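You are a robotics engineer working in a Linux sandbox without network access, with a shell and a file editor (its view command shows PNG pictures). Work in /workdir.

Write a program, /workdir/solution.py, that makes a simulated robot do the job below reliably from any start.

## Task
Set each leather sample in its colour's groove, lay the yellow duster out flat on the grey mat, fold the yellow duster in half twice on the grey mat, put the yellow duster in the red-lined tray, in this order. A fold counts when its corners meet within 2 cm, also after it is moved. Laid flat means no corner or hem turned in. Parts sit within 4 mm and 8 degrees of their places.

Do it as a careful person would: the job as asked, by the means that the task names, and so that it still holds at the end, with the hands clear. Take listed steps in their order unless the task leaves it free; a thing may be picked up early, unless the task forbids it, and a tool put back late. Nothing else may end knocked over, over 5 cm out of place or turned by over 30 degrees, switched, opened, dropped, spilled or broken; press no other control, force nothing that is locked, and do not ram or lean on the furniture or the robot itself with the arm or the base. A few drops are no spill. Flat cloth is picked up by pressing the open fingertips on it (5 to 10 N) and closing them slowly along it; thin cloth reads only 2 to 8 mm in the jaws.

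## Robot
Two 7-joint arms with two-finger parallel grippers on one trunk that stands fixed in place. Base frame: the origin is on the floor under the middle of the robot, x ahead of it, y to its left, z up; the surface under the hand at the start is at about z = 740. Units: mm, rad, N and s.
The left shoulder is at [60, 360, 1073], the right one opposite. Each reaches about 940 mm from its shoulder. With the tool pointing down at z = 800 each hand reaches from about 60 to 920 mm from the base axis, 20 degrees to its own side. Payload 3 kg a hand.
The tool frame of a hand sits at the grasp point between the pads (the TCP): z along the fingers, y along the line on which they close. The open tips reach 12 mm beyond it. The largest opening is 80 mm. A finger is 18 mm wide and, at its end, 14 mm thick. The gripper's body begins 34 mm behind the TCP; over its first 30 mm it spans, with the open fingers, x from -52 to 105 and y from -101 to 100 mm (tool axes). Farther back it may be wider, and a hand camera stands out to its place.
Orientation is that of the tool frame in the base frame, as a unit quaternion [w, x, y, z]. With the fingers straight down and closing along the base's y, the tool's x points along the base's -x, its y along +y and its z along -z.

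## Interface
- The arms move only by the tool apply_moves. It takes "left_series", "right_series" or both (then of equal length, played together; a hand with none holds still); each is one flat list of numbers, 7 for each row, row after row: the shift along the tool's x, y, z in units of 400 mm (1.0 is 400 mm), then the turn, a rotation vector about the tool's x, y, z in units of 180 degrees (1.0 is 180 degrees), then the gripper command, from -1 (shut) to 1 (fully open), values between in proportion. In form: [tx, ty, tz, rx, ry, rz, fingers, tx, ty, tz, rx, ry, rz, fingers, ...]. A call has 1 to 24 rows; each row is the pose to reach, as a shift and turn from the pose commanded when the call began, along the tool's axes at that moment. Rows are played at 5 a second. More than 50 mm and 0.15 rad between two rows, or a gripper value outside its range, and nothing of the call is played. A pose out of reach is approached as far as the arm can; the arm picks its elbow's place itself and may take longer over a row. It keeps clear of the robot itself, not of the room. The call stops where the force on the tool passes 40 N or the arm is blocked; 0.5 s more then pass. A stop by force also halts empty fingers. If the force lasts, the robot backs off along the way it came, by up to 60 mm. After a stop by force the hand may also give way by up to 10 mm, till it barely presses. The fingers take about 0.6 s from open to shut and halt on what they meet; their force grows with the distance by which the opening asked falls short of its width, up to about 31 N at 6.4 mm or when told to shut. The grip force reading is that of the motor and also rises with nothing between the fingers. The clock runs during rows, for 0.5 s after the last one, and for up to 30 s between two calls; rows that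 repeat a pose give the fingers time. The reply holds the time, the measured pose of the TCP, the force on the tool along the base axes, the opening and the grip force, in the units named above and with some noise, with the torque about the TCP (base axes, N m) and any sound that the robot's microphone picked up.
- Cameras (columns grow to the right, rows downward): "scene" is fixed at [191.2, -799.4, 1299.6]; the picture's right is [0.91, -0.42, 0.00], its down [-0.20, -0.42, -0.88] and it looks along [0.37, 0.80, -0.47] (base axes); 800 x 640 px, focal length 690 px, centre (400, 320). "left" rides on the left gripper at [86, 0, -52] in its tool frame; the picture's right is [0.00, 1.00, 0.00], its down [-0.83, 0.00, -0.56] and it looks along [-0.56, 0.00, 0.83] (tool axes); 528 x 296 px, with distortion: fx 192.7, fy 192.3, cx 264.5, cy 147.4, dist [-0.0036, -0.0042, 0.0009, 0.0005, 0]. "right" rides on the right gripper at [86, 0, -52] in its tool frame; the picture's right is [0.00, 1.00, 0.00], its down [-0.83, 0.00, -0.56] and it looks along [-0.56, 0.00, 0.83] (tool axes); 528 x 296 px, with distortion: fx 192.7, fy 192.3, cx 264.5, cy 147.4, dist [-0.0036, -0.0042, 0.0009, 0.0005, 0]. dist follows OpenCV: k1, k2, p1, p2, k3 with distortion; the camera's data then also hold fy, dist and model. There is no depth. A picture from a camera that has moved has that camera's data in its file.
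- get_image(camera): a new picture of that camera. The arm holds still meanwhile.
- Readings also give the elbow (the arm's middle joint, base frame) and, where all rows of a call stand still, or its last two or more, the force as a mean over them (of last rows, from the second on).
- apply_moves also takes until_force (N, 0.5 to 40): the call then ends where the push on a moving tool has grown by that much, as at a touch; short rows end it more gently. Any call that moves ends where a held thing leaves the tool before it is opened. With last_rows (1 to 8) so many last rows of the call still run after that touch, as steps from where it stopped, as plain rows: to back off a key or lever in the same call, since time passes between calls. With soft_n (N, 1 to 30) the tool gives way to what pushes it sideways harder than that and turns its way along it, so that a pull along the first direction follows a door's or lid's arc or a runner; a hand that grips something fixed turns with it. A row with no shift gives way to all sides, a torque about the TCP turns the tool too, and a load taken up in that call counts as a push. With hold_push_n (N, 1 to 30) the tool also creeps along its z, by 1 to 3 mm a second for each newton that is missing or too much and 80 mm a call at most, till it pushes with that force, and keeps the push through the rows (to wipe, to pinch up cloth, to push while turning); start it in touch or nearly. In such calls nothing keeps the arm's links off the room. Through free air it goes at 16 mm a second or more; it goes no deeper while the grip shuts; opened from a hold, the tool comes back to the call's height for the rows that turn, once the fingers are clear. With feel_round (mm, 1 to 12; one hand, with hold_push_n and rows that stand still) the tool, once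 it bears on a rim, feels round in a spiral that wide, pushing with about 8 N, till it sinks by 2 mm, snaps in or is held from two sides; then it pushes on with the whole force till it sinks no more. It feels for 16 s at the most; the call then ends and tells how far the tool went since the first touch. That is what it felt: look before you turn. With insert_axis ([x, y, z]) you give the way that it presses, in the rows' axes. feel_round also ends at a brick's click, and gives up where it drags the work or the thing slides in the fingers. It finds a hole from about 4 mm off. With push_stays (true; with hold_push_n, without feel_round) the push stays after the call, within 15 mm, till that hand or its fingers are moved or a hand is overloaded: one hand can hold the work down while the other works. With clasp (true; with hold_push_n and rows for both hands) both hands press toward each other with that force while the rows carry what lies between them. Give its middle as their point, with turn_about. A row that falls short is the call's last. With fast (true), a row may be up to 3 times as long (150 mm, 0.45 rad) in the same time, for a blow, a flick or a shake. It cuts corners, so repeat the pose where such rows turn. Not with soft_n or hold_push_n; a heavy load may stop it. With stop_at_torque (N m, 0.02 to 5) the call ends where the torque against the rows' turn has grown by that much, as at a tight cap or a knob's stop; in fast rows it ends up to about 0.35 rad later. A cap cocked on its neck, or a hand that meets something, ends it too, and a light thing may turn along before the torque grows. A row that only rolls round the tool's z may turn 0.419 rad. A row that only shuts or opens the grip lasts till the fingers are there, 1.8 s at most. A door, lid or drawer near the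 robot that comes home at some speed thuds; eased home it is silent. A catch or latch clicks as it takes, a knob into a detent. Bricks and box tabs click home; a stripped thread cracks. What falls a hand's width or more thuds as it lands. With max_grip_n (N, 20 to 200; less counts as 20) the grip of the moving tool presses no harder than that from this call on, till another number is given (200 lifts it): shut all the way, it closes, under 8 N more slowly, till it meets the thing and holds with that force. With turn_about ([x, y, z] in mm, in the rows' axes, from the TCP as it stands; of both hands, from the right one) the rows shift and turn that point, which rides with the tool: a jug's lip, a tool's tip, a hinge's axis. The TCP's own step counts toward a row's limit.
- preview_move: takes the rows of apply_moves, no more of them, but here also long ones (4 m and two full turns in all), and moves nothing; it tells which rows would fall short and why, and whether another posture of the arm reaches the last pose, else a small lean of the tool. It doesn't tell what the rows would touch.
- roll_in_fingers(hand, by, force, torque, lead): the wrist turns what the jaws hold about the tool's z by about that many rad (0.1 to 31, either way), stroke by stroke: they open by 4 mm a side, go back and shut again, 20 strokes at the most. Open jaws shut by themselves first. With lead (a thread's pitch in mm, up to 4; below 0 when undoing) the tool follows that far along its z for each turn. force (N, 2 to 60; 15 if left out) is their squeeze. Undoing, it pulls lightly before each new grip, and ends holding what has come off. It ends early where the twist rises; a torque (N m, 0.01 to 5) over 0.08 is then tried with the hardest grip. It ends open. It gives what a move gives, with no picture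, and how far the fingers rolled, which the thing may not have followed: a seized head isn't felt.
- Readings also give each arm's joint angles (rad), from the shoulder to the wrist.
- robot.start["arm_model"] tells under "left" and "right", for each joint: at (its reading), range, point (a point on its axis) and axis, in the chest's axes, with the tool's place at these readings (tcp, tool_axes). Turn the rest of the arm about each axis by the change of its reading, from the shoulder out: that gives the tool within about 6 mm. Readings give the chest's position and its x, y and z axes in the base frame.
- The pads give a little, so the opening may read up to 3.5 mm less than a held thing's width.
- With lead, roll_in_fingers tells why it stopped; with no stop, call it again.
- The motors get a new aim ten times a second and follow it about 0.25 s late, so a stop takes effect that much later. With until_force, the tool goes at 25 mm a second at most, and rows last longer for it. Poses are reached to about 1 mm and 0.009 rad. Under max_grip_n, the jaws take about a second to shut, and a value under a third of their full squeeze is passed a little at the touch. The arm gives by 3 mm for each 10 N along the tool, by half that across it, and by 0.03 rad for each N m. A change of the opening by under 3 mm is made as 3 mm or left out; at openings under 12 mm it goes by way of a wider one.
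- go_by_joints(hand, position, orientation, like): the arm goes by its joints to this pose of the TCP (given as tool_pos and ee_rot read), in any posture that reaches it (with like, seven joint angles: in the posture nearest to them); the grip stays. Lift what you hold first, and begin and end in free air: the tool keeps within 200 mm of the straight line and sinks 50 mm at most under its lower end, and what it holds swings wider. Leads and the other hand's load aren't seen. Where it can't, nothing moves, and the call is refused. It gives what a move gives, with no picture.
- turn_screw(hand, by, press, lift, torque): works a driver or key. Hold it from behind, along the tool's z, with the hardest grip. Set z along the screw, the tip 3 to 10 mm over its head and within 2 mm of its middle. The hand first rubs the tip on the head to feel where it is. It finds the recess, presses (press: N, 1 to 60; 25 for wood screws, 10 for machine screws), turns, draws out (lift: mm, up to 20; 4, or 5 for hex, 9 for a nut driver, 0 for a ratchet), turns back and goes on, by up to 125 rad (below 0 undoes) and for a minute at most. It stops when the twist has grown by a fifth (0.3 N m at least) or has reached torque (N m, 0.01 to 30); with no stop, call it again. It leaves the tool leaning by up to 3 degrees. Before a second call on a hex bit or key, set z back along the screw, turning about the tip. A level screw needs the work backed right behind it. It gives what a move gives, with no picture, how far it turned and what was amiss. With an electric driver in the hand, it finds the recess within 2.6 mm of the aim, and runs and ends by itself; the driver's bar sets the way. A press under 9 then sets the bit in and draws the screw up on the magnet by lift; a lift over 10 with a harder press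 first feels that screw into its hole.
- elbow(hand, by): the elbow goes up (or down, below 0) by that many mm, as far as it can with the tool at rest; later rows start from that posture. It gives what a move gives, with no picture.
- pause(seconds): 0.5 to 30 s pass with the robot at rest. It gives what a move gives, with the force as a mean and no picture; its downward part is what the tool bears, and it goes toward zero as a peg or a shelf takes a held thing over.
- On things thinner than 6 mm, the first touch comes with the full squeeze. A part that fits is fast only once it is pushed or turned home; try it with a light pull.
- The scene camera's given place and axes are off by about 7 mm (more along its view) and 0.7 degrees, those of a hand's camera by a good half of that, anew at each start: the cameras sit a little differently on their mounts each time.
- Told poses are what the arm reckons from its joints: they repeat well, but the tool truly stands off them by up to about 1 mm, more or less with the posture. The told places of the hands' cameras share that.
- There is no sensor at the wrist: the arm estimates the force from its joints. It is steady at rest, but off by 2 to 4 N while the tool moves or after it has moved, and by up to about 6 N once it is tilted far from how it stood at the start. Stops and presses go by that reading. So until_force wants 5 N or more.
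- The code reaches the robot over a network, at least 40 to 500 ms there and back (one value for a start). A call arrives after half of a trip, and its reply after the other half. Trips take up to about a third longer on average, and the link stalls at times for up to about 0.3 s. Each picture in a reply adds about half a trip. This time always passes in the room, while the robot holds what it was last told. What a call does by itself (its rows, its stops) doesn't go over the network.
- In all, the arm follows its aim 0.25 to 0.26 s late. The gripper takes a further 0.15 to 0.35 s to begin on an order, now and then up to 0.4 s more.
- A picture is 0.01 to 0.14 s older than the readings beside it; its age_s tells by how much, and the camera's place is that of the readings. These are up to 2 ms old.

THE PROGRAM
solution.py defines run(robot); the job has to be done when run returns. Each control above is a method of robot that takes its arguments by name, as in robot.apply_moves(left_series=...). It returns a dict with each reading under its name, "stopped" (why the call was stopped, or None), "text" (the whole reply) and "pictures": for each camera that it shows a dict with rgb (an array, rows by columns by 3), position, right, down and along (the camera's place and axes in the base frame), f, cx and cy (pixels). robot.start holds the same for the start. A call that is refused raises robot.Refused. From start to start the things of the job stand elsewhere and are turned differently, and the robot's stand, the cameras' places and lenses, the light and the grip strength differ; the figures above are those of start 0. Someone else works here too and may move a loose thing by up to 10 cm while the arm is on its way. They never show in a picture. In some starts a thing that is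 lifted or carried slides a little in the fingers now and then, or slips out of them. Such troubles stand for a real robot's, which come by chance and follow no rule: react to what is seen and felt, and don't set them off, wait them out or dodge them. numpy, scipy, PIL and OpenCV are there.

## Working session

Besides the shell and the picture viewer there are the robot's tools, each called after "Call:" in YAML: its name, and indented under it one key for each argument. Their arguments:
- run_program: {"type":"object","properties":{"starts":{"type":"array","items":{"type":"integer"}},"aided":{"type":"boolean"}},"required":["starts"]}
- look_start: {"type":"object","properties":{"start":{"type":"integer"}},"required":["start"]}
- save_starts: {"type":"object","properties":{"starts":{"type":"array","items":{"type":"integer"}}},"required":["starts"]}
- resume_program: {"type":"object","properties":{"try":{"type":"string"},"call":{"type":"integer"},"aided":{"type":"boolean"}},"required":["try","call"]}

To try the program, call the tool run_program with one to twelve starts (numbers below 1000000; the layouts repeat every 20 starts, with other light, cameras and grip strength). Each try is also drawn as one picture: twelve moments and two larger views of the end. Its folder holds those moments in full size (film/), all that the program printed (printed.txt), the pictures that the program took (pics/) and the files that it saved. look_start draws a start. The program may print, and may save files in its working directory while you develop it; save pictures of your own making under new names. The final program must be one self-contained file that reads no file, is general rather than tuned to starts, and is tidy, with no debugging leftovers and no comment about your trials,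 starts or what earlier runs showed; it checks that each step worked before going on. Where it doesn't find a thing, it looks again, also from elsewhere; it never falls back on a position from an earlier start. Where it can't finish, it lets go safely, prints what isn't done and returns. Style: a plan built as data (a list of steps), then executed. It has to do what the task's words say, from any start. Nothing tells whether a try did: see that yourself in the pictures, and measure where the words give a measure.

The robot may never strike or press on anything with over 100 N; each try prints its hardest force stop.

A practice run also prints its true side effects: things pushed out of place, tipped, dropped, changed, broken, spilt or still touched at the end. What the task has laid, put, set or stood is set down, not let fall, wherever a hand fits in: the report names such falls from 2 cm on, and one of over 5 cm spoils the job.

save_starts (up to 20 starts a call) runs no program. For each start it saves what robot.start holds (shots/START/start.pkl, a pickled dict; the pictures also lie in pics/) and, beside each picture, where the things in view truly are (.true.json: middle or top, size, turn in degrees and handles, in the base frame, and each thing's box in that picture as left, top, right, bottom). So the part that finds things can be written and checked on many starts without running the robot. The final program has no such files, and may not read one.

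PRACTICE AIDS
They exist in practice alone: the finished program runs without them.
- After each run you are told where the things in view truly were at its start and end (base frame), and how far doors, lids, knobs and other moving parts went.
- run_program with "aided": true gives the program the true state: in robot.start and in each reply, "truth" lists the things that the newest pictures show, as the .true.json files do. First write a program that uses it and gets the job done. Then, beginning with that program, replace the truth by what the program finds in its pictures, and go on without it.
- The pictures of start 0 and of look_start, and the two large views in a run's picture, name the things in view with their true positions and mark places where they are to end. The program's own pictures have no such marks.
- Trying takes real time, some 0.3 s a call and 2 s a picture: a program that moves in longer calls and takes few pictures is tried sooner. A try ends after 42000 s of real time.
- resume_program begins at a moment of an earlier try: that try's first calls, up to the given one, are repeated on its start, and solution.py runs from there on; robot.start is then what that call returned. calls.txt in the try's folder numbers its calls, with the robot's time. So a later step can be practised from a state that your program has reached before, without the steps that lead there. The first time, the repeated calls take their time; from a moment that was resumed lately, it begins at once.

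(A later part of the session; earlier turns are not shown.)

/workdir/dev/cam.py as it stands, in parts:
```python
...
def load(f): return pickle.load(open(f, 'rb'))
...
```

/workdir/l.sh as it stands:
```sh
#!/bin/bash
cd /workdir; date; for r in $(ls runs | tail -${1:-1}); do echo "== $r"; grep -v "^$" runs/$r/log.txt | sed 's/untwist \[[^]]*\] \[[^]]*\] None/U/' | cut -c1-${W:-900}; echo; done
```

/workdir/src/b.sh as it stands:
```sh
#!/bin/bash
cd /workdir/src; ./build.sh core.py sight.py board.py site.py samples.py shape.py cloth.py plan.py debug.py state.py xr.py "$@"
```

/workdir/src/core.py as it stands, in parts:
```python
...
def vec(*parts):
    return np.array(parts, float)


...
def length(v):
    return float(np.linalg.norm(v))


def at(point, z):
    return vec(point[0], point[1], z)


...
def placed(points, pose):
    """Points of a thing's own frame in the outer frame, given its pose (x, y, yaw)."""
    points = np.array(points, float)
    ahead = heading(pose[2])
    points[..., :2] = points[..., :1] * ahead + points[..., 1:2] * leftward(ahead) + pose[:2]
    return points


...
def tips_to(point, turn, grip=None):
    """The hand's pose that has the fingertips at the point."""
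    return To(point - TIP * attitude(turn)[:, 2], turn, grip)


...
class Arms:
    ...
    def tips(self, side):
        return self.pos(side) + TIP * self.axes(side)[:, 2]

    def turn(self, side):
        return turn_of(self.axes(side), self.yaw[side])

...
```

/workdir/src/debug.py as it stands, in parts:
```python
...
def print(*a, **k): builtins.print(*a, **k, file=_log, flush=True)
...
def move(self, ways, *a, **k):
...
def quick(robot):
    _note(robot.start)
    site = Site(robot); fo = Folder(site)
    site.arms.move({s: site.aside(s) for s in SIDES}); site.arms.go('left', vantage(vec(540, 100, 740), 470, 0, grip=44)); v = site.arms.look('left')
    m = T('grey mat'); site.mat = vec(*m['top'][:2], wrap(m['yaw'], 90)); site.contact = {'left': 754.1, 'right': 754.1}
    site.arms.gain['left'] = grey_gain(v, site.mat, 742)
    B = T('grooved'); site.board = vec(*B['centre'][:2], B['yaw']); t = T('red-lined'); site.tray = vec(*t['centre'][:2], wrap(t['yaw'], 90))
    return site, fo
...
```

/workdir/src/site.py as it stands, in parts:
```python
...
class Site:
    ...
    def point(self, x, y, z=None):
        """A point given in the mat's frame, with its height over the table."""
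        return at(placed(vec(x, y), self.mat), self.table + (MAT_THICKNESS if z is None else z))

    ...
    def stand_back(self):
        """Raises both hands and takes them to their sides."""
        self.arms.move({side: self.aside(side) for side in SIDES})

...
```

```bash
cd /workdir/src && cat samples.py
```

```text
# ---------------------------------------------------------------- the samples

Hold = namedtuple("Hold", "pose drop")     # a held sample's pose in the hand's level frame; its underside below the TCP


class Sorter:
    """Sets the samples in their grooves, with the right hand."""

    HAND = "right"
    SEARCH_SPOTS = ((-70, -290), (140, -290), (130, -60), (-70, -60), (140, -480), (-70, -480), (30, 120))
    BITE = 4.0          # the fingertips' height over a held sample's underside
    CARRY = 62.0        # the TCP's height over the table while a sample is carried
    OPENING = 16.0
    USUAL_LEAN, MOST_LEAN = 12, 20

    def __init__(self, site):
        self.site, self.arms = site, site.arms
        self.board = None
        self.dots = None
        self.loose = []     # where loose samples were last seen
        self.vain = []      # where a close look has shown no sample
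        self.stray = None   # the pose of a sample that lies on top of the board
        self.filled = set()
        self.pressed = set()    # the filled grooves whose samples have been felt to lie deep enough
        self.sure = False   # whether the board has been checked since a sample was last handled

    @property
    def empty(self):
        return [number for number in range(len(GROOVE_APEXES)) if number not in self.filled]

    def look_from(self, pose):
        self.site.travel(self.HAND, pose, self.CARRY)
        return self.arms.look(self.HAND)

    def hand_yaw(self, sample_yaw):
        """The hand's yaw for taking a sample, such that the wrist is at ease when it is over the grooves."""
        at_board = 30 + wrap(self.board.pose[2] + 60, 180)
        return yaw_facing(self.HAND, heading(at_board + sample_yaw - self.board.pose[2]))

    # ---- the board

    def view_board(self, board):
        """Looks down on the board at its supposed pose. Returns the view, or None if the board isn't there."""
        view = self.look_from(vantage(at(board.pose, board.top), 210, 30 + wrap(board.pose[2] + 60, 180)))
        rough = spot_board(view, self.site.table, board.pose)
        if rough is None or length((rough.pose - board.pose)[:2]) > 30:
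            return None
        board = board._replace(pose=rough.pose)
        if self.empty:
            board = fit_board(view, board, self.empty, 1.5 * len(self.empty))
        if board is None:
            return None
        self.board, self.site.board = board, board.pose
        return view

    def find_board(self):
        """Finds the board, where it was last seen or by looking round, and returns a view of it from above."""
        view = self.board and self.view_board(self.board)
        for spot in self.SEARCH_SPOTS:
            if view is None:
                rough = spot_board(self.look_from(vantage(self.site.point(*spot), 340, 0)), self.site.table)
                view = rough and self.view_board(rough)
        if view is None:
            raise Hitch("the grooved board is not found")
        return view

    def check_board(self):
        """Reads the dots' colours, and sees which grooves hold their samples and whether one lies on the wood."""
        view = self.find_board()
        if self.dots is None:
            self.dots = self.board.dot_tones(view)
        for number, (dot, contents) in enumerate(zip(self.dots, self.board.groove_tones(view))):
            if tone_gap(dot, GROOVE_TONE) > 0.3:
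                there = np.all(tone_gap(contents, dot) < tone_gap(contents, GROOVE_TONE))
                self.filled = self.filled | {number} if there else self.filled - {number}
        self.stray = spot_stray(view, self.board)
        if self.stray is not None:
            self.filled -= {number for number in self.filled
                            if length((self.board.groove(number)[0] - self.stray)[:2]) < 12}
        self.pressed &= self.filled
        self.sure = True
        print('check', sorted(self.filled), 'stray %.2f' % spot_stray.info)  #DBG

    def seated(self, count):
        return self.sure and self.stray is None and len(self.pressed) >= count

    def still_seated(self):
        self.arms.move({"left": self.site.aside("left")})
        self.check_board()
        return self.seated(len(GROOVE_APEXES))

    # ---- finding a sample

    def is_loose(self, sample):
        off_board = square_distance(local(sample.pose, self.board.pose), BOARD_HALF_SIZE) > 3
        least = 0.6 if on_mat(sample.pose, self.site.mat) < 0 else 0.75
        return off_board and sample.quality > least and min(faded_gap(sample.tone, dot) for dot in self.dots) < 0.25

    def find_samples(self):
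        """Looks round till as many loose samples are seen as there are empty grooves."""
        site, seen = self.site, []
        for count, spot in enumerate(self.SEARCH_SPOTS, 1):
            view = self.look_from(vantage(site.point(*spot), 340, 0))
            if site.leaflet is None:
                site.leaflet = spot_leaflet(view, site.mat, site.table)
            seen += [sample for sample in spot_samples(view, site.mat, site.table, view.eye, 640)
                     if self.is_loose(sample) and all(length((sample.pose - pose)[:2]) > 25 for pose in self.vain)]
            seen.sort(key=lambda sample: -sample.quality)
            seen = [one for i, one in enumerate(seen)
                    if all(length((one.pose - other.pose)[:2]) > 15 for other in seen[:i])]
            if len(seen) >= len(self.empty) and count > 1:
                break
        self.loose = [sample.pose for sample in seen[:len(self.empty)]]
        print('seen', len(seen), count, site.leaflet)  #DBG
        if not self.loose:
            self.vain = []
            raise Hitch("no loose sample is found")

    def room(self, grasp):
        """How far the hand would stay from the leaflet at this grasp; none if the wrist can't turn that far."""
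        return self.site.clearance(grasp.pos, grasp.turn) if -100 < grasp.turn[0] < 195 else -math.inf

    def close_look(self, pose):
        """Measures the sample last seen at the pose, from straight over it. Returns it and its groove's number."""
        site = self.site
        for _ in range(3):
            yaw = 45 + wrap(pose[2] + 45, 180)
            if -100 < self.hand_yaw(pose[2]) < 195:
                yaw = self.hand_yaw(pose[2])
            over = site.clear_of_leaflet(at(pose[:2] + 12 * heading(yaw), site.table + 85))
            view = self.look_from(To(over, (yaw, 0, 0), self.OPENING))
            sample = fit_sample(view, pose, site.mat, site.table)
            if not (sample and self.is_loose(sample)):
                near = filter(self.is_loose, spot_samples(view, site.mat, site.table, pose, 360))
                sample = min(near, key=lambda sample: length((sample.pose - pose)[:2]), default=None)
            if sample is None:
                break
            pose, change = sample.pose, sample.pose - pose
            if length(change[:2]) < 12 and abs(wrap(change[2])) < 12:
                self.loose = [other for other in self.loose if length((other - pose)[:2]) > 15]
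                return pose, int(np.argmin(tone_gap(sample.tone, self.dots)))
        self.vain.append(pose)
        raise Hitch("a sample is not where it was seen")

    def rake(self, pose):
        """Draws a sample a little away from the leaflet with the shut fingertips, but never against the mat's edge."""
        site, arms, hand = self.site, self.arms, self.HAND
        spine = placed(arc_points(np.linspace(-1, 1, 44) * SAMPLE_HALF_LENGTH), pose)
        back = -heading(site.leaflet[2])
        pull = min(12 - self.room(self.roomiest_grasp(pose, self.USUAL_LEAN)), 28)
        while pull > 4 and on_mat(spine + pull * back, site.mat).min() < 12:
            pull -= 2
        if pull <= 4:
            return False
        spine = local(spine, site.leaflet)
        hooks = [vec(spine[np.abs(spine[:, 1] - y) < 17, 0].max() + 14, y) for y in spine[:, 1]]
        hook = min(hooks, key=lambda hook: 10 * max(hook[0] + 7, 0) + abs(hook[1] - spine[:, 1].mean()))
        hook[0] = min(hook[0], -9)
        turn = (site.leaflet[2], -11, 0)
        start = at(placed(hook, site.leaflet), site.table + 4) - TIP * attitude(turn)[:, 2]
        site.travel(hand, To(start + (0, 0, 16), turn, 0), self.CARRY)
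        arms.go(hand, To(start), step=3, until_force=6)
        arms.go(hand, To(arms.pos(hand) + at((pull + 2) * back, 0)), step=4, until_force=12)
        print('rake', hook, pull, arms.pos(hand) - start)  #DBG
        arms.go(hand, To(arms.pos(hand) - at(2 * back, -20)))
        return True

    def fetch(self, pose):
        """Moves a sample that can't be taken as its groove needs it to the mat. Returns where to look for it."""
        if self.room(self.roomiest_grasp(pose, self.USUAL_LEAN)) < 2 and self.rake(pose):
            return pose
        grasps = [self.roomiest_grasp(pose, lean) for lean in range(self.MOST_LEAN + 1)]
        grasp = next((grasp for grasp in grasps if self.room(grasp) > 2), grasps[-1])
        if self.room(grasp) < -5:
            raise Hitch("a sample lies too close to the leaflet")
        print('fetch', grasp.turn, self.room(grasp), end=' ')  #DBG
        self.take(grasp)
        yaw = 30 if abs(wrap(grasp.turn[0] - self.hand_yaw(pose[2]))) < 90 else -60
        return np.r_[self.set_on_mat((yaw, grasp.turn[1], 0)), pose[2] + yaw - grasp.turn[0]]

    def next_sample(self):
        """The pose of a loose sample that the upright hand can take, and its groove's number."""
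        if not self.loose:
            self.find_samples()
        self.loose.sort(key=lambda pose: (min(self.room(self.grasp(pose)), 15), -length((pose - self.board.pose)[:2])))
        pose = self.loose.pop()
        for _ in range(6):
            pose, number = self.close_look(pose)
            if self.room(self.grasp(pose)) > 6:
                return pose, number
            pose = self.fetch(pose)
        raise Hitch("a sample can't be brought into the open")

    # ---- picking up

    def grasp(self, pose):
        site = self.site
        height = ground_under(pose, site.mat, site.table) + self.BITE + TIP
        return To(at(pose, height), (self.hand_yaw(pose[2]), 0, 0), self.OPENING)

    def roomiest_grasp(self, pose, lean):
        """The better of the two grasps of a sample with the hand leaning away from the leaflet."""
        site, grasps = self.site, []
        away = vec(-1, 0) if site.leaflet is None else -heading(site.leaflet[2])
        shoulder = at(pose, ground_under(pose, site.mat, site.table) + 0.75 * SAMPLE_HEIGHT)
        for offset in (90, -90):
            turn = leaning((yaw_facing(self.HAND, heading(pose[2] + offset)), 0, 0), away, lean)
            axes = attitude(turn)
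            tips = shoulder + np.array([(x, y, 0) for x in (-9, 9) for y in (-18, 18)]) @ axes.T
            ground = site.table + MAT_THICKNESS * (on_mat(tips, site.mat) < 2)
            depth = min(np.min(tips[:, 2] - ground) - 0.4, 0.75 * SAMPLE_HEIGHT - self.BITE)
            grasps.append(To(shoulder + (depth - TIP) * axes[:, 2], turn, 13))
        return max(grasps, key=lambda grasp: min(self.room(grasp), 20) - abs(grasp.turn[0] - 45) / 100)

    def take(self, grasp):
        """Lowers the open fingers to the grasp, or as far as they go, shuts them and lifts what they hold."""
        site, arms, hand = self.site, self.arms, self.HAND
        above = grasp.pos - 14 * attitude(grasp.turn)[:, 2]
        site.travel(hand, grasp._replace(pos=above), self.CARRY)
        arms.go(hand, grasp, step=4, until_force=7)
        short = arms.pos(hand)[2] - grasp.pos[2]
        self.sure = False
        arms.go(hand, To(grip=4), To(grip=0))
        print('took %.1f' % short, arms.width(hand), end=' ')  #DBG
        if not 1.5 < arms.width(hand) < 12:
            raise Hitch("the fingers did not close on the sample")
        lifted = at(above, site.table + self.CARRY)
        arms.go(hand, To(above), To(lifted), To(site.clear_of_leaflet(lifted)), step=20)
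        return short

    def pick(self, pose):
        """Takes a sample by its middle, and measures how it sits in the fingers."""
        site, arms, hand = self.site, self.arms, self.HAND
        grasp = self.grasp(pose)
        drop = TIP + self.BITE + self.take(grasp)
        frame = np.r_[arms.pos(hand)[:2], arms.turn(hand)[0]]

        def posed(change):
            yaw = frame[2] + wrap(pose[2] - grasp.turn[0]) + math.degrees(change[0] / ARC_RADIUS)
            grip = frame[:2] + change[1] * leftward(heading(frame[2]))
            return np.r_[grip - placed(arc_points(change[0]), vec(0, 0, yaw)), yaw]

        seen = fit_outline(arms.look(hand), site.mat, site.table, arms.pos(hand)[2] - drop, posed, 2)
        held = seen.pose if seen and seen.quality > 0.6 else posed(np.zeros(2))
        # A shift of a millimetre or two may as well be the picture's error; a larger one is a slip.
        held -= (held - posed(np.zeros(2))) * np.clip((4 - length((held - frame)[:2])) / 4, 0, 0.45)
        hold = Hold(np.r_[local(held, frame), held[2] - frame[2]], drop)
        print('hold', hold.pose.round(1), '%.1f' % drop, seen and round(seen.quality, 2), end=' ')  #DBG
        return hold

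    def take_off_board(self, pose):
        """Moves a sample that lies badly on the board to the mat, where it can be taken properly."""
        turn = (45 + wrap(pose[2] + 45, 180), 0, 0)
        self.take(To(at(pose, self.board.top + TIP + 1.5), turn, 14))
        self.loose.append(np.r_[self.set_on_mat(turn), pose[2]])

    # ---- setting down

    def over_groove(self, number, hold, height, aside=0.0):
        """The hand's pose that has the held sample's underside at that height over the top of its groove."""
        groove, top = self.board.groove(number)
        yaw = yaw_facing(self.HAND, heading(groove[2] - hold.pose[2]))
        spot = placed(vec(aside, 0), groove) - placed(hold.pose[:2], vec(0, 0, yaw))
        return To(at(spot, top + height + hold.drop), (yaw, 0, 0))

    def aim(self, number, hold):
        """Holds the sample beside its groove and measures the board from there; False if the board has moved."""
        view = self.look_from(self.over_groove(number, hold, 14, aside=11))
        rough = spot_board(view, self.site.table, self.board.pose)
        board = rough and np.array_equal(rough.pose, self.board.pose) and fit_board(view, self.board, self.empty, 1.0)
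        print('aim %.2f' % spot_board.info, board and (board.pose - self.board.pose).round(1), *fit_board.info, end=' ')  #DBG
        self.board = board or self.board
        return bool(board)

    def insert(self, number, hold):
        arms, hand = self.arms, self.HAND
        if not self.aim(number, hold):
            self.find_board()
            self.aim(number, hold)
        home = self.over_groove(number, hold, TIP + 1.2 - hold.drop)
        arms.go(hand, self.over_groove(number, hold, 8), self.over_groove(number, hold, 3))
        arms.go(hand, home, step=2, until_force=5)
        print('short %.1f' % (arms.pos(hand)[2] - home.pos[2]), 'w', arms.width(hand), end=' ')  #DBG
        if arms.pos(hand)[2] > home.pos[2] + 2.2 or arms.width(hand) < 1.5:
            raise Hitch("the sample did not go into its groove")
        self.release()
        self.filled.add(number)

    def release(self):
        here = self.arms.pos(self.HAND)
        self.arms.go(self.HAND, To(here + (0, 0, 0.5), grip=12), To(here + (0, 0, 20)))

    def set_on_mat(self, turn):
        """Sets the held sample on a free spot of the mat, and returns that spot."""
        site, arms, hand = self.site, self.arms, self.HAND
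        spots = [site.point(x, y) for x in (60, 0, 120) for y in (-60, 0, 60)]
        others = self.loose + [self.board.pose]
        spot = max(spots, key=lambda spot: min(min(length(spot[:2] - other[:2]) for other in others), 170))
        site.travel(hand, To(spot + (0, 0, TIP + 16), turn), self.CARRY)
        arms.go(hand, To(spot + (0, 0, TIP + 2)), step=2, until_force=5)
        self.release()
        return spot[:2]

    def let_go(self):
        """Sets down on the mat whatever the hand holds, and leaves the hand open in free air."""
        site, arms, hand = self.site, self.arms, self.HAND
        if arms.grip[hand] < 8 and 1.5 < arms.width(hand) < 14:
            self.set_on_mat((arms.turn(hand)[0], 0, 0))
            self.loose = []
        here = arms.pos(hand)
        arms.go(hand, To(at(here, max(here[2], site.table + self.CARRY)), grip=self.OPENING))

    def press_home(self, number):
        """Presses on both ends of a sample in its groove. Tells whether it then lies at its proper depth."""
        site, arms, hand = self.site, self.arms, self.HAND
        groove, top = self.board.groove(number)
        spot, turn = placed(vec(4.5, 0), groove), (45 + wrap(groove[2] - 45, 180), 0, 0)
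        level = top + SAMPLE_HEIGHT - GROOVE_DEPTH + TIP
        site.travel(hand, To(at(spot, level + 10), turn, 50), BOARD_HEIGHT + 28)
        for _ in range(2):
            felt = arms.touch(hand, spot, turn, level - 2.5, level + 8)
            print('%.1f' % (felt[2] - level), end=' ')  #DBG
            if felt[2] < level + 2.8:
                break
            shifts = [placed(vec(x, y), vec(0, 0, groove[2])) for x, y in ((0, 2), (0, -2), (1.5, 0), (-1.5, 0), (0, 0))]
            arms.go(hand, *(To(felt + at(shift, -1)) for shift in shifts), To(at(spot, level + 10)), step=2)
            self.sure = False
        arms.go(hand, To(at(spot, level + 12)))
        return felt[2] < level + 2.8

    def set_next(self):
        """Sets one more sample in its groove, and checks it by touch and by sight."""
        if not self.sure:
            self.check_board()
        if self.stray is not None:
            self.take_off_board(self.stray)
        elif self.empty and self.filled == self.pressed:
            pose, number = self.next_sample()
            print(NAMES[number][:3], 't %.0f' % self.arms.reading['time_s'], end=' ')  #DBG
            self.filled.discard(number)
            self.pressed.discard(number)
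            self.insert(number, self.pick(pose))
        for number in self.filled - self.pressed:
            if self.press_home(number):
                self.pressed.add(number)
            else:
                self.take_off_board(self.board.groove(number)[0])
        self.check_board()
```

```bash
cd /workdir && cat dev/rg.py dev/pg.py dev/cal.py dev/cn.py dev/lay.py dev/L.py; W=1500 ./l.sh 1; python3 dev/lay.py
```

```text
from L import *
def ridge(v,o,s=1.8):
    pl=Plan(v,o.middle,200,746,1.0)
    g=np.log(pl.rgb.mean(-1)+8)
    a,b,c=(ndimage.gaussian_filter(g,s,order=k) for k in ((2,0),(1,1),(0,2)))
    r=((a+c)/2+np.hypot((a-c)/2,b))*s*s
    m=np.zeros(g.shape,np.uint8); cv2.fillPoly(m,[np.round((o.points-pl.origin)/pl.scale)[:,::-1].astype(np.int32)],1)
    return pl,r,ndimage.distance_transform_edt(m)
a=[]
for arg in sys.argv[2:]:
    run,ns=arg.split(':')
    for n in ns.split(','):
        d=pk(run,'%03d_*'%int(n))[0]; v=View(d,d['mount'],d['gain']); o=trace_duster(v,746); pl,r,dist=ridge(v,o)
        im=pl.rgb.copy(); c=np.array(tget(d,'yellow')['own_corners'])
        h=np.clip(r*(dist>5)/0.04,0,1)[...,None]*np.where(dist>14,255,140)[...,None]*np.ones(3)
        for q in c: cv2.circle(h,tuple(np.round(q[:2]-pl.origin)[::-1].astype(int).tolist()),2,(255,0,0),-1)
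        x=np.vstack([im[::-1,::-1],h[::-1,::-1]]).copy()
        cv2.putText(x,'%s:%s %d %d %d'%(run.split('start')[1],n,*[((r>t)&(dist>14)).sum() for t in (0.012,0.02,0.03)]),(2,210),0,0.42,(255,60,255),1); a.append(x)
show(a,int(sys.argv[1]))
# usage: pg.py RUN n,n,n tag,tag -> hand crops and scene crops
from L import *
run=sys.argv[1]; a=[]
for n in sys.argv[2].split(','):
    if not n: continue
    d=pk(run,'%03d_*'%int(n.strip('t')))[0]; im=np.asarray(d['rgb'])
    a.append(cv2.resize(im[30:190,140:387],(340,220),interpolation=cv2.INTER_CUBIC) if 't' in n else cv2.resize(im[126:296,133:396],(340,220),interpolation=cv2.INTER_CUBIC))
for t in (sys.argv[3].split(',') if len(sys.argv)>3 else ()):
    im=cv2.imread(f'/workdir/runs/{run}/sc_{t}.png')[...,::-1]
    f=im.astype(int); m=(f[...,0]-f[...,2]>70)&(f[...,1]-f[...,2]>55)
    lab,n=ndimage.label(m); k=1+np.argmax(np.bincount(lab.ravel())[1:]); ys,xs=np.nonzero(lab==k); cy,cx=max(int(ys.mean()),66),max(int(xs.mean()),102)
    a.append(cv2.resize(im[cy-66:cy+66,cx-102:cx+102].copy(),(340,220),interpolation=cv2.INTER_CUBIC))
show(a,min(4,len(a)))
# usage: cal.py RUN... -> src/state.py with the calibration and truth of these runs, keyed by the poses at their pictures
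from L import *
import re
out=[]
for run in sys.argv[1:]:
    ds=pk(run,'*'); o={}; tr={}
    for d in ds:
        o[d['side']]=(d['mount'].tolist(),d['gain'].tolist())
        for t in d.get('truth') or []:
            if t['name'][:4] in ('grey','groo','red-','samp'): tr[t['name']]=t
    txt=open(f'/workdir/runs/{run}/printed.txt').read()
    o['contact']={s:float(re.search(s+r' \[[^\]]*\] (7\d\d\.\d)',txt).group(1)) for s in SIDES}
    o['truth']=tr; o['f']=list(map(float,pickle.load(open(f'/workdir/runs/{run}/scene.pos','rb')))); print(run,o['f']); o['order']=[(d['reading']['time_s'],[int(np.argmax(np.array(t['own_corners'])[:,:2]@q)) for q in ((1,1),(-1,1),(-1,-1),(1,-1))]) for d in ds for t in [tget(d,'yellow')] if t and t['lies_open']>0.9]; out.append(o)
open('/workdir/src/state.py','w').write('CALS = %r\n'%out)
# usage: cn.py RUN:n ... -> call numbers of these pictures
from L import *
for a in sys.argv[1:]:
    run,n=a.split(':'); t=pk(run,'%03d_*'%int(n))[0]['reading']['time_s']
    print(a,next(c[0] for c in map(str.split,open(f'/workdir/runs/{run}/calls.txt')) if c[3]=='get_image' and float(c[1])>=t-0.05),t)
import json,glob,numpy as np,cv2,math
def rot(a):
    a=math.radians(a); return np.array([[math.cos(a),-math.sin(a)],[math.sin(a),math.cos(a)]])
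tiles=[]
for s in range(20):
    th={t['name']:t for t in json.load(open(f'shots/{s}/pics/000_scene.true.json'))['things']}
    m=th['grey mat']; my=(m['yaw']+45)%90-45; mc=np.array(m['top'][:2])
    im=np.full((300,400,3),255,np.uint8)
    def P(p):
        q=(np.array(p)-mc)@rot(my); return np.stack([200-q[...,1]/2.6,160-q[...,0]/2.6],-1).round().astype(np.int32)
    def rect(c,sz,yaw): return np.array([(1,1),(1,-1),(-1,-1),(-1,1)])*np.array(sz[:2])/2@rot(yaw).T+c[:2]
    cv2.polylines(im,[P(rect(mc,(390,390),my))],True,(100,100,100))
    out=f'{s} mat {mc} {my}'
    for n,col in (('grooved sample board',(0,100,200)),('red-lined tray',(0,0,255)),('sample leaflet',(200,0,0)),('folded teal t-shirt',(150,150,0))):
        if n in th:
            t=th[n]; r=rect(np.array(t['centre']),t['size'],t['yaw']); cv2.polylines(im,[P(r)],True,col,2)
            q=(r-mc)@rot(my)
            if n[0]=='g': out+=f' board {q[np.argsort(-q[:,1])[:2]].round().tolist()}'
            if n[0]=='r': out+=f' tray {q[np.argsort(q[:,1])[:2]].round().tolist()}'
    cv2.polylines(im,[P(th['yellow duster']['corners'] and np.array(th['yellow duster']['corners'])[:,:2])],True,(0,200,200))
    cv2.putText(im,str(s),(5,20),0,0.7,(0,0,0),2); tiles.append(im); print(out)
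cv2.imwrite('v/t.png',np.vstack([np.hstack(tiles[i:i+4]) for i in range(0,20,4)]))
import sys, glob, pickle, numpy as np, cv2, time
np.set_printoptions(precision=2, suppress=True, linewidth=170)
sys.path.insert(0,'/workdir/v'); sys.path.insert(0,'/workdir/dev')
from tile import tile
from tr import things
import os
for m in ('core','sight','board','site','samples','shape','cloth'):
    f=f'/workdir/src/{m}.py'
    if os.path.exists(f): exec(compile(open(f).read(),f,'exec'),globals())
def pk(run,pat): return [pickle.load(open(f,'rb'))|{'file':f} for f in sorted(glob.glob(f'/workdir/runs/{run}/{pat}.pkl'))]
def tget(d,name):
    for t in d.get('truth') or []:
        if t['name'].startswith(name): return t
def show(ims,cols,scale=1): tile([np.clip(i,0,255).astype(np.uint8) for i in ims],cols,'/workdir/v/t.png',scale)
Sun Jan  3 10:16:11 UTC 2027
== 095_start6
[2 0.25 153x150 d4 f3,6,2,3 T2 -2,-6,0 T1 11,3,3 B1 74,-80,2 max 109] (st T2 -2,-6,0 T1 11,4,3 B1 6,-9,10 max 17) (st T2 -2,-6,0 T1 11,4,3 B1 7,-8,10 max 17) (st T2 -2,-5,0 T1 10,4,3 B1 4,-1,8 max 15) (pat T2 -2,-5,0 T1 10,4,3 B1 4,-1,8 max 15) 
    self.press("left", corner.tip + depth * inward, turn, 0, 25)
    ~~~~~~~~~~^^^^^^^^^^^^^^^^^^^^^^^^^^^^^^^^^^^^^^^^^^^^^^^^^^
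  File "solution.py", line 1385, in press
    raise Hitch("the tray or the board is in the fingers' way")
<run_path>.Hitch: the tray or the board is in the fingers' way

0 mat [517.  60.] 0.0 board [[-168.0, -213.0], [-40.0, -217.0]] tray [[14.0, 203.0], [-185.0, 210.0]]
1 mat [567.  60.] 0.0 board [[-70.0, -221.0], [-198.0, -221.0]] tray [[3.0, 230.0], [-197.0, 230.0]]
2 mat [517.  10.] 0.0 board [[-174.0, -145.0], [-47.0, -165.0]] tray [[14.0, 198.0], [-185.0, 205.0]]
3 mat [567.  10.] 0.0 board [[-50.0, -211.0], [-178.0, -220.0]] tray [[-179.0, 206.0], [20.0, 213.0]]
4 mat [ 517. -140.] 0.0 board [[-55.0, -213.0], [-183.0, -219.0]] tray [[18.0, 223.0], [-182.0, 223.0]]
5 mat [567.  10.] 0.0 board [[-180.0, -118.0], [-53.0, -138.0]] tray [[-177.0, 198.0], [22.0, 205.0]]
6 mat [467. -90.] 0.0 board [[-76.0, -119.0], [-202.0, -142.0]] tray [[18.0, 194.0], [-182.0, 198.0]]
7 mat [467.  10.] 0.0 board [[-33.0, -220.0], [-161.0, -220.0]] tray [[8.0, 222.0], [-192.0, 226.0]]
8 mat [617.  10.] 0.0 board [[-76.0, -97.0], [-197.0, -138.0]] tray [[13.0, 227.0], [-187.0, 231.0]]
9 mat [467.  10.] 0.0 board [[-64.0, -214.0], [-192.0, -214.0]] tray [[18.0, 196.0], [-182.0, 200.0]]
10 mat [467.  10.] 0.0 board [[-33.0, -212.0], [-161.0, -214.0]] tray [[1.0, 215.0], [-199.0, 215.0]]
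11 mat [517. -40.] 0.0 board [[-183.0, -215.0], [-55.0, -221.0]] tray [[1.0, 231.0], [-199.0, 231.0]]
12 mat [467.  60.] 0.0 board [[-76.0, -99.0], [-199.0, -136.0]] tray [[-187.0, 213.0], [13.0, 227.0]]
13 mat [467. -40.] 0.0 board [[-153.0, -129.0], [-30.0, -162.0]] tray [[-5.0, 206.0], [-205.0, 220.0]]
14 mat [567. -90.] 0.0 board [[-73.0, -214.0], [-201.0, -223.0]] tray [[9.0, 197.0], [-191.0, 201.0]]
15 mat [567. -90.] 0.0 board [[-145.0, -217.0], [-17.0, -221.0]] tray [[13.0, 233.0], [-187.0, 233.0]]
16 mat [567. -40.] 0.0 board [[-179.0, -202.0], [-52.0, -222.0]] tray [[-4.0, 207.0], [-202.0, 231.0]]
17 mat [567.  10.] 0.0 board [[-83.0, -104.0], [-204.0, -145.0]] tray [[-177.0, 209.0], [22.0, 226.0]]
18 mat [567. -40.] 0.0 board [[-56.0, -214.0], [-184.0, -214.0]] tray [[-188.0, 225.0], [12.0, 229.0]]
19 mat [517.  60.] 0.0 board [[-140.0, -204.0], [-13.0, -222.0]] tray [[22.0, 210.0], [-178.0, 210.0]]
```

```bash
cd /workdir && grep -v "^$" runs/092_start8/printed.txt | sed 's/untwist \[[^]]*\] \[[^]]*\] None/U/' | cut -c1-700; echo; grep -v "^$" runs/092_start12/printed.txt | sed 's/untwist \[[^]]*\] \[[^]]*\] None/U/' | cut -c1-700;  echo; grep -v "^$" runs/092_start4/printed.txt | sed 's/untwist \[[^]]*\] \[[^]]*\] None/U/' | cut -c1-700
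```

```text
>> get_bearings: SHORT left get_bearings [ 684.   10. 1110.] [ 641.    4. 1119.] 
SHORT left get_bearings [ 624.  -50. 1000.] [ 637.    3. 1114.] 
SHORT left get_bearings [637.  -6. 960.] [ 636.    3. 1099.] 
left [] 754.1 SHORT right get_bearings [ 677.   11. 1110.] [ 659.  -19. 1106.] 
SHORT right get_bearings [ 618.   71. 1000.] [ 653.  -12. 1097.] 
right [] 754.7 [11 0.22] 
>> spread: flaws {} tip #2:44 w4.0 [14 0.30] A 90 [52. 81.] 3 280 #0:2 w2.0 span 254>363 [15 0.38] D 105 [246. 207.] 1 251 #3:26 w2.2 span 232>253 [16 0.92] 
>> spread: flaws {'far': 21, 'near': 21, 'right': 30} w2.4 w2.4 span 250>265 [17 0.92] [18 0.94] [19 0.95 296x298 d7 f4,2,1,9] 
>> spread: flaws {'far': 22, 'near': 3, 'left': 5} w2.0 w2.0 span 264>264 [20 0.95] [21 0.95 295x297 d8 f3,4,3,2] [22 0.97 298x297 d5 f1,4,3,1] 
>> fold_first: w2.0 w2.2 [23 0.48 149x300 d8 f3,4,4,2 T2 2,4,2 T1 -2,7,6] 
>> fold_second: SHORT right execute [570. -81. 780.] [ 500. -172.  876.] 
SHORT left execute [689. -79. 780.] [748.   9. 874.] 
SHORT left travel [689. -65. 769.] [706. -40. 804.] 
Could not fold the duster in half again yet: the hand does not reach the spot
UNDONE 383.4
[24 0.48 149x299 d8 f3,4,3,1 T2 2,4,2 T1 -2,7,6] 
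>> spread: flaws {'far': 9, 'near': 7, 'right': 99} tip #0:145 w0.0 w2.0 [25 0.39] A 106 [99. 29.] 1 259 #3:8 w2.0 span 227>286 [26 0.48] D 97 [141. 267.] 1 203 #2:2 w2.0 span 187>224 [27 0.45] 
>> spread: flaws {'far': 71, 'near': 161, 'left': 36} tip #3:20 w2.6 [28 0.27] A 76 [71. 21.] 9 291 #1:27 w2.8 span 259>360 [29 0.35] D 97 [177. 111.] 0 228 #2:3 w2.0 span 198>239 [30 0.75] 
>> spread: flaws {'far': 37, 'near': 4, 'left': 37, 'right': 58} w2.8 w2.6 span 253>262 [31 0.91] [32 0.93] [33 0.95] 
>> spread: flaws {'far': 7, 'near': 8, 'left': 12, 'right': 7} w1.8 w2.2 span 258>264 [34 0.95 298x294 d8 f5,2,2,3] [35 0.97 299x296 d6 f4,2,4,3] [36 0.97 299x296 d4 f4,2,3,4] 
>> fold_first: w2.4 w2.2 [37 0.48 151x304 d9 f2,8,4,1 T2 13,9,8 T1 9,15,-1] 
>> fold_second: SHORT right execute [572. -76. 780.] [ 502. -167.  875.] 
SHORT left execute [688. -71. 780.] [748.  15. 874.] 
SHORT left touch [688. -57. 753.] [688. -52. 766.] 
SHORT right travel [572. -62. 769.] [561. -79. 787.] 
Could not fold the duster in half again yet: the hand does not reach the spot
UNDONE 816.3
1317

>> get_bearings: left [] 754.5 right [] 754.0 [11 0.23] 
>> spread: flaws {} tip #0:22 w3.8 [14 0.37] A 82 [177. 110.] 2 334 #2:1 w2.4 span 308>349 [15 0.40] D 90 [254. 147.] 4 259 #1:3 w0.0 w2.4 span 247>263 [16 0.75] 
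>> spread: flaws {'far': 40, 'right': 39} w2.2 w2.4 span 243>262 [17 0.72] 
>> spread: flaws {'far': 39, 'near': 43, 'left': 36, 'right': 89} w1.7 w1.9 STOP 249.2 ['both:1470', 'raise_and_carry:1484', 'hang_and_lay:1606', 'lay_out:1619'] a move was refused: row 1 steps farther than a row can; nothing moved
Could not lay the duster out flat on the mat yet: a move was refused: row 1 steps farther than a row can; nothing moved
SHORT left persist [560. 101. 785.] [534. 224. 915.] 
SHORT right persist [374.  17. 785.] [343. 156. 902.] 
SHORT right seen [ 400. -420. 1000.] [343. 150. 904.] 
U
[18 0.56] 
>> spread: flaws {'far': 103, 'near': 67, 'left': 79, 'right': 67} tip #2:37 w2.4 STOP 275.6 ['go:270', 'trail:1571', 'open_up:1580', 'spread:1677'] a move was refused: row 1 steps farther than a row can; nothing moved
Could not lay the duster out flat on the mat yet: a move was refused: row 1 steps farther than a row can; nothing moved
U
[19 0.54] 
>> spread: flaws {'far': 87, 'near': 66, 'left': 109, 'right': 78} tip #2:15 w2.6 [20 0.34] A 93 [76. 28.] 6 316 #0:17 w1.9 span 286>384 [21 0.43] D 94 [226. 225.] 4 249 #1:2 w2.4 span 218>242 [22 0.75] 
>> spread: flaws {'far': 46, 'near': 3, 'left': 32, 'right': 82} w2.4 w2.4 span 254>264 U
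[23 0.94] SHORT left travel [ 535.  108. 1088.] [314. 243. 884.] 
U
U
[25 0.92] [26 0.95] 
>> spread: flaws {'far': 16, 'near': 10} w2.4 w1.9 span 256>264 U
[27 0.97 298x298 d9 f4,2,9,5] U
[28 0.97 298x299 d10 f3,4,3,5] [29 0.99 300x299 d3 f3,4,3,3] 
>> fold_first: w2.4 w1.9 U
[30 0.49 151x304 d4 f2,2,4,2 T2 -2,6,3 T1 -3,6,5] 
>> fold_second: z2.8 z4.0 w3.1 w2.9 (turned T2 -3,0,7 T1 11,-35,23 B1 2,-36,7 max 43) (open T2 -3,2,3 T1 14,-1,9 B1 12,-12,26 max 31) U
[33 0.25 154x152 d4 f3,5,2,3 T2 -2,2,2 T1 11,3,3 B1 9,2,17 max 19] 
>> put_away: z4.2 z5.4 w2.6 w4.1 2.6 4.1 (open T2 -5,9,1 T1 4,7,5 B1 10,11,18 max 23) [40 0.25 154x154 d3 f3,4,3,3 T2 -5,9,1 T1 4,7,5 B1 10,11,18 max 23] [] 717.1
>> spread: flaws {} tip #0:200 w1.9 [41 0.21] A 108 [76. 17.] 7 181 #2:8 Could not lay the duster out flat on the mat yet: no corner has come free
[43 0.25] 
>> spread: flaws {'far': 113, 'near': 148, 'right': 118} tip #1:2 w3.1 [44 0.19] A 128 [11. 41.] 1 222 #0:12 SHORT right travel [463. 202. 766.] [478. 173. 863.] 
Could not lay the duster out flat on the mat yet: the hand does not reach the spot
[46 0.24] 
>> spread: flaws {'near': 147, 'left': 25} tip #0:42 w7.9 [47 0.42] A 89 [177. 105.] 4 342 #2:4 w2.2 span 310>364 [48 0.40] D 96 [236. 253.] 5 247 #1:4 w2.2 span 222>240 [49 0.82] 
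>> spread: flaws {'far': 50, 'near': 15, 'right': 34} w1.9 w1.9 span 234>240 [50 0.94] SHORT left travel [ 534.  117. 1088.] [313. 233. 886.] 
U
U
[52 0.93] [53 0.93] 
>> spread: flaws {'far': 13, 'near': 14, 'right': 4} w2.4 w2.4 span 264>262 [54 0.94] SHORT left travel [ 529.  106. 1088.] [316. 242. 882.] 
U
U
[56 0.92] [57 0.93] 
>> spread: flaws {'far': 13, 'near': 9} w2.4 w2.4 span 261>262 U
[58 0.96 296x299 d4 f6,3,2,4] SHORT left travel [ 533.  116. 1088.] [312. 246. 885.] 
U
U
[60 0.98 298x301 d6 f7,5,3,4] [61 0.98 301x298 d5 f3,4,3,2] 
>> fold_first: STOP 1187.9 ['gather:1400', 'pinch:1409', 'catch:1442', 'fold_first:1713'] stopped in row 10 (left hand): the force on the tool passed its limit at 72 N (the readings are from after the
Could not fold the duster in half yet: stopped in row 10 (left hand): the force on the tool passed its limit at 72 N (the readings are from after the stop); the commanded pose is now the measured one
UNDONE 1191.5
1937

>> get_bearings: SHORT left get_bearings [ 579. -134. 1110.] [ 585.  -89. 1116.] 
SHORT left get_bearings [ 520. -194. 1000.] [ 580.  -92. 1111.] 
SHORT left get_bearings [ 532. -150.  960.] [ 578.  -92. 1107.] 
left [] 754.3 right [] 754.5 [11 0.23] 
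>> spread: flaws {'near': 173, 'left': 72} tip #0:9 w2.8 [14 0.33] A 84 [92. 59.] 2 337 #2:2 w2.3 span 309>365 [15 0.36] D 90 [238. 186.] 5 243 #1:6 w1.7 span 225>263 [16 0.55] 
>> spread: flaws {'far': 40, 'near': 52, 'left': 46, 'right': 112} tip #0:1 w2.8 [17 0.38] A 21 [35. 21.] 0 364 #2:2 w2.6 span 343>384 [18 0.36] D 92 [232. 239.] 4 239 #1:3 w9.5 span 220>264 [19 0.75] 
>> spread: flaws {'far': 30, 'near': 56, 'left': 9, 'right': 25} w2.2 w2.3 span 243>252 [20 0.91] [21 0.94] [22 0.95] 
>> spread: flaws {'far': 12, 'near': 5, 'left': 4, 'right': 11} w2.3 w2.2 span 265>263 [23 0.94] [24 0.95] [25 0.97 303x296 d4 f1,4,4,1] 
>> fold_first: w2.2 w2.2 U
[26 0.49 149x303 d5 f3,5,2,1 T2 7,1,14 T1 -3,5,2] 
>> fold_second: z3.6 z2.8 w4.0 w3.4 (turned T2 4,-3,14 T1 6,-36,16 B1 2,-35,10 max 40) (open T2 1,2,4 T1 1,0,16 B1 -3,-10,21 max 23) [29 0.25 154x152 d4 f4,1,2,2 T2 1,3,1 T1 -1,12,7 B1 -7,10,16 max 20] 
>> put_away: z4.3 z8.1 w4.2 w3.5 4.1 3.1 (open T2 38,20,4 T1 12,-8,-15) [36 0.31 143x234 d21 f1,1,29,23 T2 38,20,4 T1 12,-8,-15] UNDONE 589.1
>> spread: flaws {'near': 64} tip #1:120 w2.8 [37 0.31] A 139 [108.  33.] 2 266 #0:7 w2.8 span 236>STOP 638.3 ['hang_and_lay:1608', 'open_up:1587', 'spread:1677', 'execute:1812'] stopped in row 8 (right hand): the held thing left the tool; the commanded pose is now the measured one
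Could not lay the duster out flat on the mat yet: stopped in row 8 (right hand): the held thing left the tool; the commanded pose is now the measured one
U
[39 0.16] 
>> spread: flaws {'far': 144, 'near': 125, 'left': 114, 'right': 155} tip #2:86 w3.1 [40 0.36] A 87 [100. 121.] 9 270 #3:9 w2.4 span 242>296 [41 0.37] D 143 [190.  36.] 2 220 #2:52 w1.4 span 196>STOP 742.6 ['hang_and_lay:1608', 'lay_out:1619', 'open_up:1601', 'spread:1677'] stopped in row 7 (right hand): the held thing left the tool; the commanded pose is now the measured one
Could not lay the duster out flat on the mat yet: stopped in row 7 (right hand): the held thing left the tool; the commanded pose is now the measured one
[43 0.20] 
>> spread: flaws {'far': 138, 'right': 99} tip #0:9 w2.2 [44 0.31] A 149 [45. 71.] 0 293 #2:49 w10.4 span 264>319 [45 0.46] D 98 [251.  94.] 4 278 #1:2 w1.9 span 249>261 [46 0.57] 
>> spread: flaws {'far': 33, 'near': 34, 'left': 57, 'right': 108} tip #1:40 w3.2 [47 0.36] A 84 [ 35. 177.] 10 327 #3:9 w2.2 span 296>STOP 910.0 ['hang_and_lay:1608', 'open_up:1587', 'spread:1677', 'execute:1812'] stopped in row 9 (right hand): the held thing left the tool; the commanded pose is now the measured one
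Could not lay the duster out flat on the mat yet: stopped in row 9 (right hand): the held thing left the tool; the commanded pose is now the measured one
[48 0.16] 
>> spread: flaws {'far': 148, 'near': 147, 'right': 154} tip #2:62 w2.0 [49 0.41] A 83 [128. 281.] 5 275 #1:3 w2.4 span 252>STOP 974.0 ['hang_and_lay:1608', 'open_up:1587', 'spread:1677', 'execute:1812'] stopped in row 8 (right hand): the held thing left the tool; the commanded pose is now the measured one
Could not lay the duster out flat on the mat yet: stopped in row 8 (right hand): the held thing left the tool; the commanded pose is now the measured one
[51 0.16] 
>> spread: flaws {'far': 172, 'near': 133, 'left': 176, 'right': 141} tip #2:105 w10.8 U
[52 0.16] A 61 [33. 69.] 6 196 #0:7 w2.5 span 166>231 [53 0.19] D 112 [ 9. 69.] 1 224 #3:13 SHORT left travel [570. -45. 767.] [574. -50. 998.] 
STOP 1059.2 ['go:270', 'touch:277', 'press:1389', 'pinch:1408'] a move was refused: row 1 steps farther than a row can; nothing moved
Could not lay the duster out flat on the mat yet: a move was refused: row 1 steps farther than a row can; nothing moved
[55 0.24] 
>> spread: flaws {'far': 82, 'near': 62, 'left': 125} tip #2:86 w4.3 U
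[56 0.17] A 54 [ 22. 152.] 6 243 #0:6 w2.2 span 216>230 [57 0.19] D 102 [15. 46.] 4 175 #3:12 Could not lay the duster out flat on the mat yet: no second corner has come free
[59 0.25] UNDONE 1144.5
2281
```

```bash
cd /workdir && python3 -c "
import pickle,json
s=pickle.load(open('shots/0/start.pkl','rb'))
for side in ('left',):
    m=s['arm_model'][side]
    print(json.dumps(m)[:2500])
print(s.keys())
"; sed -n 1,12p runs/092_start8/calls.txt | cut -c1-250; ls runs/092_start8 | head -30
```

```text
{"at": [0.23283, -0.16214, 0.09634, 2.38325, 0.02147, 0.92206, 0.31521], "range": [[-2.86234, 2.86234], [-1.72788, 1.72788], [-2.86234, 2.86234], [0.10472, 3.03687], [-2.86234, 2.86234], [-0.57596, 3.12414], [-3.64774, 2.07694]], "point": [[60.0, 360.0, 0.0], [60.0, 360.0, 0.0], [10.3, 371.8, 311.9], [87.4, 345.4, 325.1], [424.7, 233.3, 158.1], [424.7, 233.3, 158.1], [508.1, 206.0, 50.9]], "axis": [[0.0, 0.0, -1.0], [0.2308, 0.973, 0.0], [0.1571, -0.0373, -0.9869], [0.322, 0.9466, 0.0155], [-0.7561, 0.2473, 0.6059], [0.3097, 0.9508, -0.0016], [0.0025, 0.0008, 1.0]], "slides": [false, false, false, false, false, false, false], "tcp": [507.9, 205.9, -49.1], "tool_axes": [[-1.0, -0.0004, 0.0025], [-0.0004, 1.0, -0.0008], [-0.0025, -0.0008, -1.0]]}
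dict_keys(['stopped', 'text', 'time_s', 'left_tool_pos', 'left_ee_rot', 'left_ft_force', 'left_torque', 'left_gripper_width', 'left_grasp_force', 'left_joint angles', 'left_elbow', 'right_tool_pos', 'right_ee_rot', 'right_ft_force', 'right_torque', 'right_gripper_width', 'right_grasp_force', 'right_joint angles', 'right_elbow', 'chest position', 'chest axes', 'pictures', 'arm_model'])
1 3.0 s apply_moves
2 5.2 s apply_moves
3 5.4 s get_image
4 6.7 s apply_moves
5 6.8 s get_image
6 7.9 s apply_moves
7 8.0 s get_image
8 9.4 s apply_moves
9 9.5 s get_image
10 12.4 s apply_moves
11 12.6 s get_image
12 15.9 s apply_moves
000_l_search_mat.pkl
001_l_get_bearings.pkl
002_l_get_bearings.pkl
003_l_get_bearings.pkl
004_l_get_bearings.pkl
005_l_get_bearings.pkl
006_r_get_bearings.pkl
007_r_get_bearings.pkl
008_r_get_bearings.pkl
009_r_get_bearings.pkl
010_r_get_bearings.pkl
011_l_is_flat.pkl
012_l_find_tray.pkl
013_l_find_tray.pkl
014_r_open_up.pkl
015_l_open_up.pkl
016_l_spread.pkl
017_l_spread.pkl
018_l_spread.pkl
019_l_is_flat.pkl
020_l_spread.pkl
021_l_spread.pkl
022_l_is_flat.pkl
023_l_lies_folded.pkl
024_l_is_flat.pkl
025_r_open_up.pkl
026_l_open_up.pkl
027_l_spread.pkl
028_r_open_up.pkl
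029_l_open_up.pkl
```

```bash
cd /workdir/src && python3 -c "
import pickle,json
s=pickle.load(open('../shots/0/start.pkl','rb'))
print(json.dumps(s['arm_model']['right'])[:2500])
"
cat > x21.py <<'EOF'
def run(robot):
  try:
    site, fo = quick(robot); a = site.arms
    fr = np.r_[site.point(0, 0)[:2], -90.0]
    def poses(span, pl, pr, z=150):
        return {'left': tips_to(at(placed(vec(0, span/2), fr), 740+z), (-180, pl, 0), 44), 'right': tips_to(at(placed(vec(0, -span/2), fr), 740+z), (0, pr, 0), 44)}
    site.stand_back()
    for pl, pr in ((-16,-16),(-13,-13),(-10,-16),(-7,-19),(-10,-10),(-4,-16),(0,-16),(-7,-7)):
        a.move({s: [p] for s, p in poses(260, pl, pr).items()})
        a.move({s: [p] for s, p in poses(160, pl, pr).items()})
        a.move({s: [p] for s, p in poses(70, pl, pr).items()}, 2.1)
        print(pl, pr, length(a.tips('left') - a.tips('right')), a.turn('left'), a.turn('right'), a.tips('left'), a.tips('right'))
  except Exception as e: print(traceback.format_exc()[-500:])
EOF
./b.sh x21.py
```

```text
{"at": [0.22532, 0.23789, 0.07453, 1.87571, -0.02059, 1.0287, 0.3084], "range": [[-2.86234, 2.86234], [-1.72788, 1.72788], [-2.86234, 2.86234], [0.10472, 3.03687], [-2.86234, 2.86234], [-0.57596, 3.12414], [-3.64774, 2.07694]], "point": [[60.0, -360.0, 0.0], [60.0, -360.0, 0.0], [132.6, -343.4, 307.1], [209.1, -319.5, 287.7], [563.6, -208.4, 160.3], [563.6, -208.4, 160.3], [647.5, -181.7, 53.3]], "axis": [[0.0, 0.0, 1.0], [-0.2235, 0.9747, 0.0], [0.2297, 0.0527, 0.9718], [-0.2933, 0.9558, 0.0175], [0.8163, 0.26, -0.5159], [-0.3035, 0.9528, -0.0001], [0.0001, 0.0, -1.0]], "slides": [false, false, false, false, false, false, false], "tcp": [647.5, -181.7, -46.7], "tool_axes": [[-1.0, 0.0001, -0.0001], [0.0001, 1.0, 0.0], [0.0001, 0.0, -1.0]]}
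built
```

Call:
run_program:
  starts: [8]
  aided: true

```text
start 8: the program ran to its end; ended at 23 s after 8 calls; force stops 0; side effects: none; picture: runs/096_start8/film.png
truly, at the start (base frame, mm): grooved sample board middle [512.0, -200.0, 748.0], turned 109.0 degrees; tan leather sample middle [776.0, -293.0, 745.0], turned -94.0 degrees; black leather sample middle [656.0, -348.0, 745.0], turned -92.0 degrees; red leather sample middle [795.0, -345.0, 745.0], turned -91.0 degrees; teal leather sample middle [474.0, -371.0, 745.0], turned -101.0 degrees; brown studded leather sample middle [714.0, -391.0, 745.0], turned 93.0 degrees; silver glitter leather sample middle [668.0, -302.0, 745.0], turned -100.0 degrees; pink glitter leather sample middle [775.0, -244.0, 745.0], turned 105.0 degrees; yellow duster middle [827.0, 297.0, 759.0], its own corners [[906.0, 349.0, 741.0], [915.0, 251.0, 748.0], [754.0, 309.0, 743.0], [841.0, 380.0, 741.0]], 26% lying open; grey mat top [617.0, 10.0, 742.0], turned 90.0 degrees; cloth tray top [532.0, 339.0, 744.0], turned -91.0 degrees; pink tin middle [557.0, -755.0, 755.0], turned -90.0 degrees; red-lined tray middle [532.0, 339.0, 752.0], turned -91.0 degrees; folded teal t-shirt middle [573.0, -552.0, 771.0], turned -89.0 degrees; folded teal t-shirt middle [576.0, -548.0, 750.0], turned -91.0 degrees
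truly, at the end (base frame, mm): grooved sample board middle [512.0, -200.0, 748.0], turned 109.0 degrees; tan leather sample middle [776.0, -293.0, 745.0], turned -94.0 degrees; black leather sample middle [656.0, -348.0, 745.0], turned -92.0 degrees; red leather sample middle [795.0, -345.0, 745.0], turned -91.0 degrees; teal leather sample middle [474.0, -371.0, 745.0], turned -101.0 degrees; brown studded leather sample middle [714.0, -391.0, 745.0], turned 93.0 degrees; silver glitter leather sample middle [668.0, -302.0, 745.0], turned -100.0 degrees; pink glitter leather sample middle [775.0, -244.0, 745.0], turned 105.0 degrees; yellow duster middle [827.0, 297.0, 759.0], its own corners [[906.0, 349.0, 741.0], [915.0, 251.0, 748.0], [754.0, 309.0, 743.0], [841.0, 380.0, 741.0]], 26% lying open; grey mat top [617.0, 10.0, 742.0], turned 90.0 degrees; cloth tray top [532.0, 339.0, 744.0], turned -91.0 degrees; red-lined tray middle [532.0, 339.0, 752.0], turned -91.0 degrees; sample leaflet middle [961.0, -277.0, 873.0], turned -88.0 degrees
```

```bash
cd /workdir && W=500 ./l.sh
```

```text
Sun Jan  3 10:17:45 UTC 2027
== 096_start8
SHORT left <module> [750.  10. 902.] [739.  26. 906.] left hand out of reach, approached as far as the arm can: row 12 (row 12: the arm is stretched; short by 20.0 mm and 0.105 rad) left joints allow a turn about the tool's z of: [1.047, -4.712] right joints allow a turn about the tool's z of: [0.698, -5.236]
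STOP 23.1 ['run:1981', '<module>:75', '_run_code:88', '_run_module_as_main:203'] stopped in row 22 (left hand): the arm was blocked (arm near the other arm); the commanded pose is now the mea
Traceback (most recent call last):
  File "solution.py", line 1981, in run
    a.move({s: [p] for s, p in poses(70, pl, pr).items()}, 2.1)
    ~~~~~~^^^^^^^^^^^^^^^^^^^^^^^^^^^^^^^^^^^^^^^^^^^^^^^^^^^^^
  File "solution.py", line 1880, in move
    r = _move(self, ways, *a, **k)
  File "solution.py", line 266, in move
    raise Hitch(stopped)
<run_path>.Hitch: stopped in row 22 (left hand): the arm was blocked (arm near the other arm); the commanded pose is now the measured one
```

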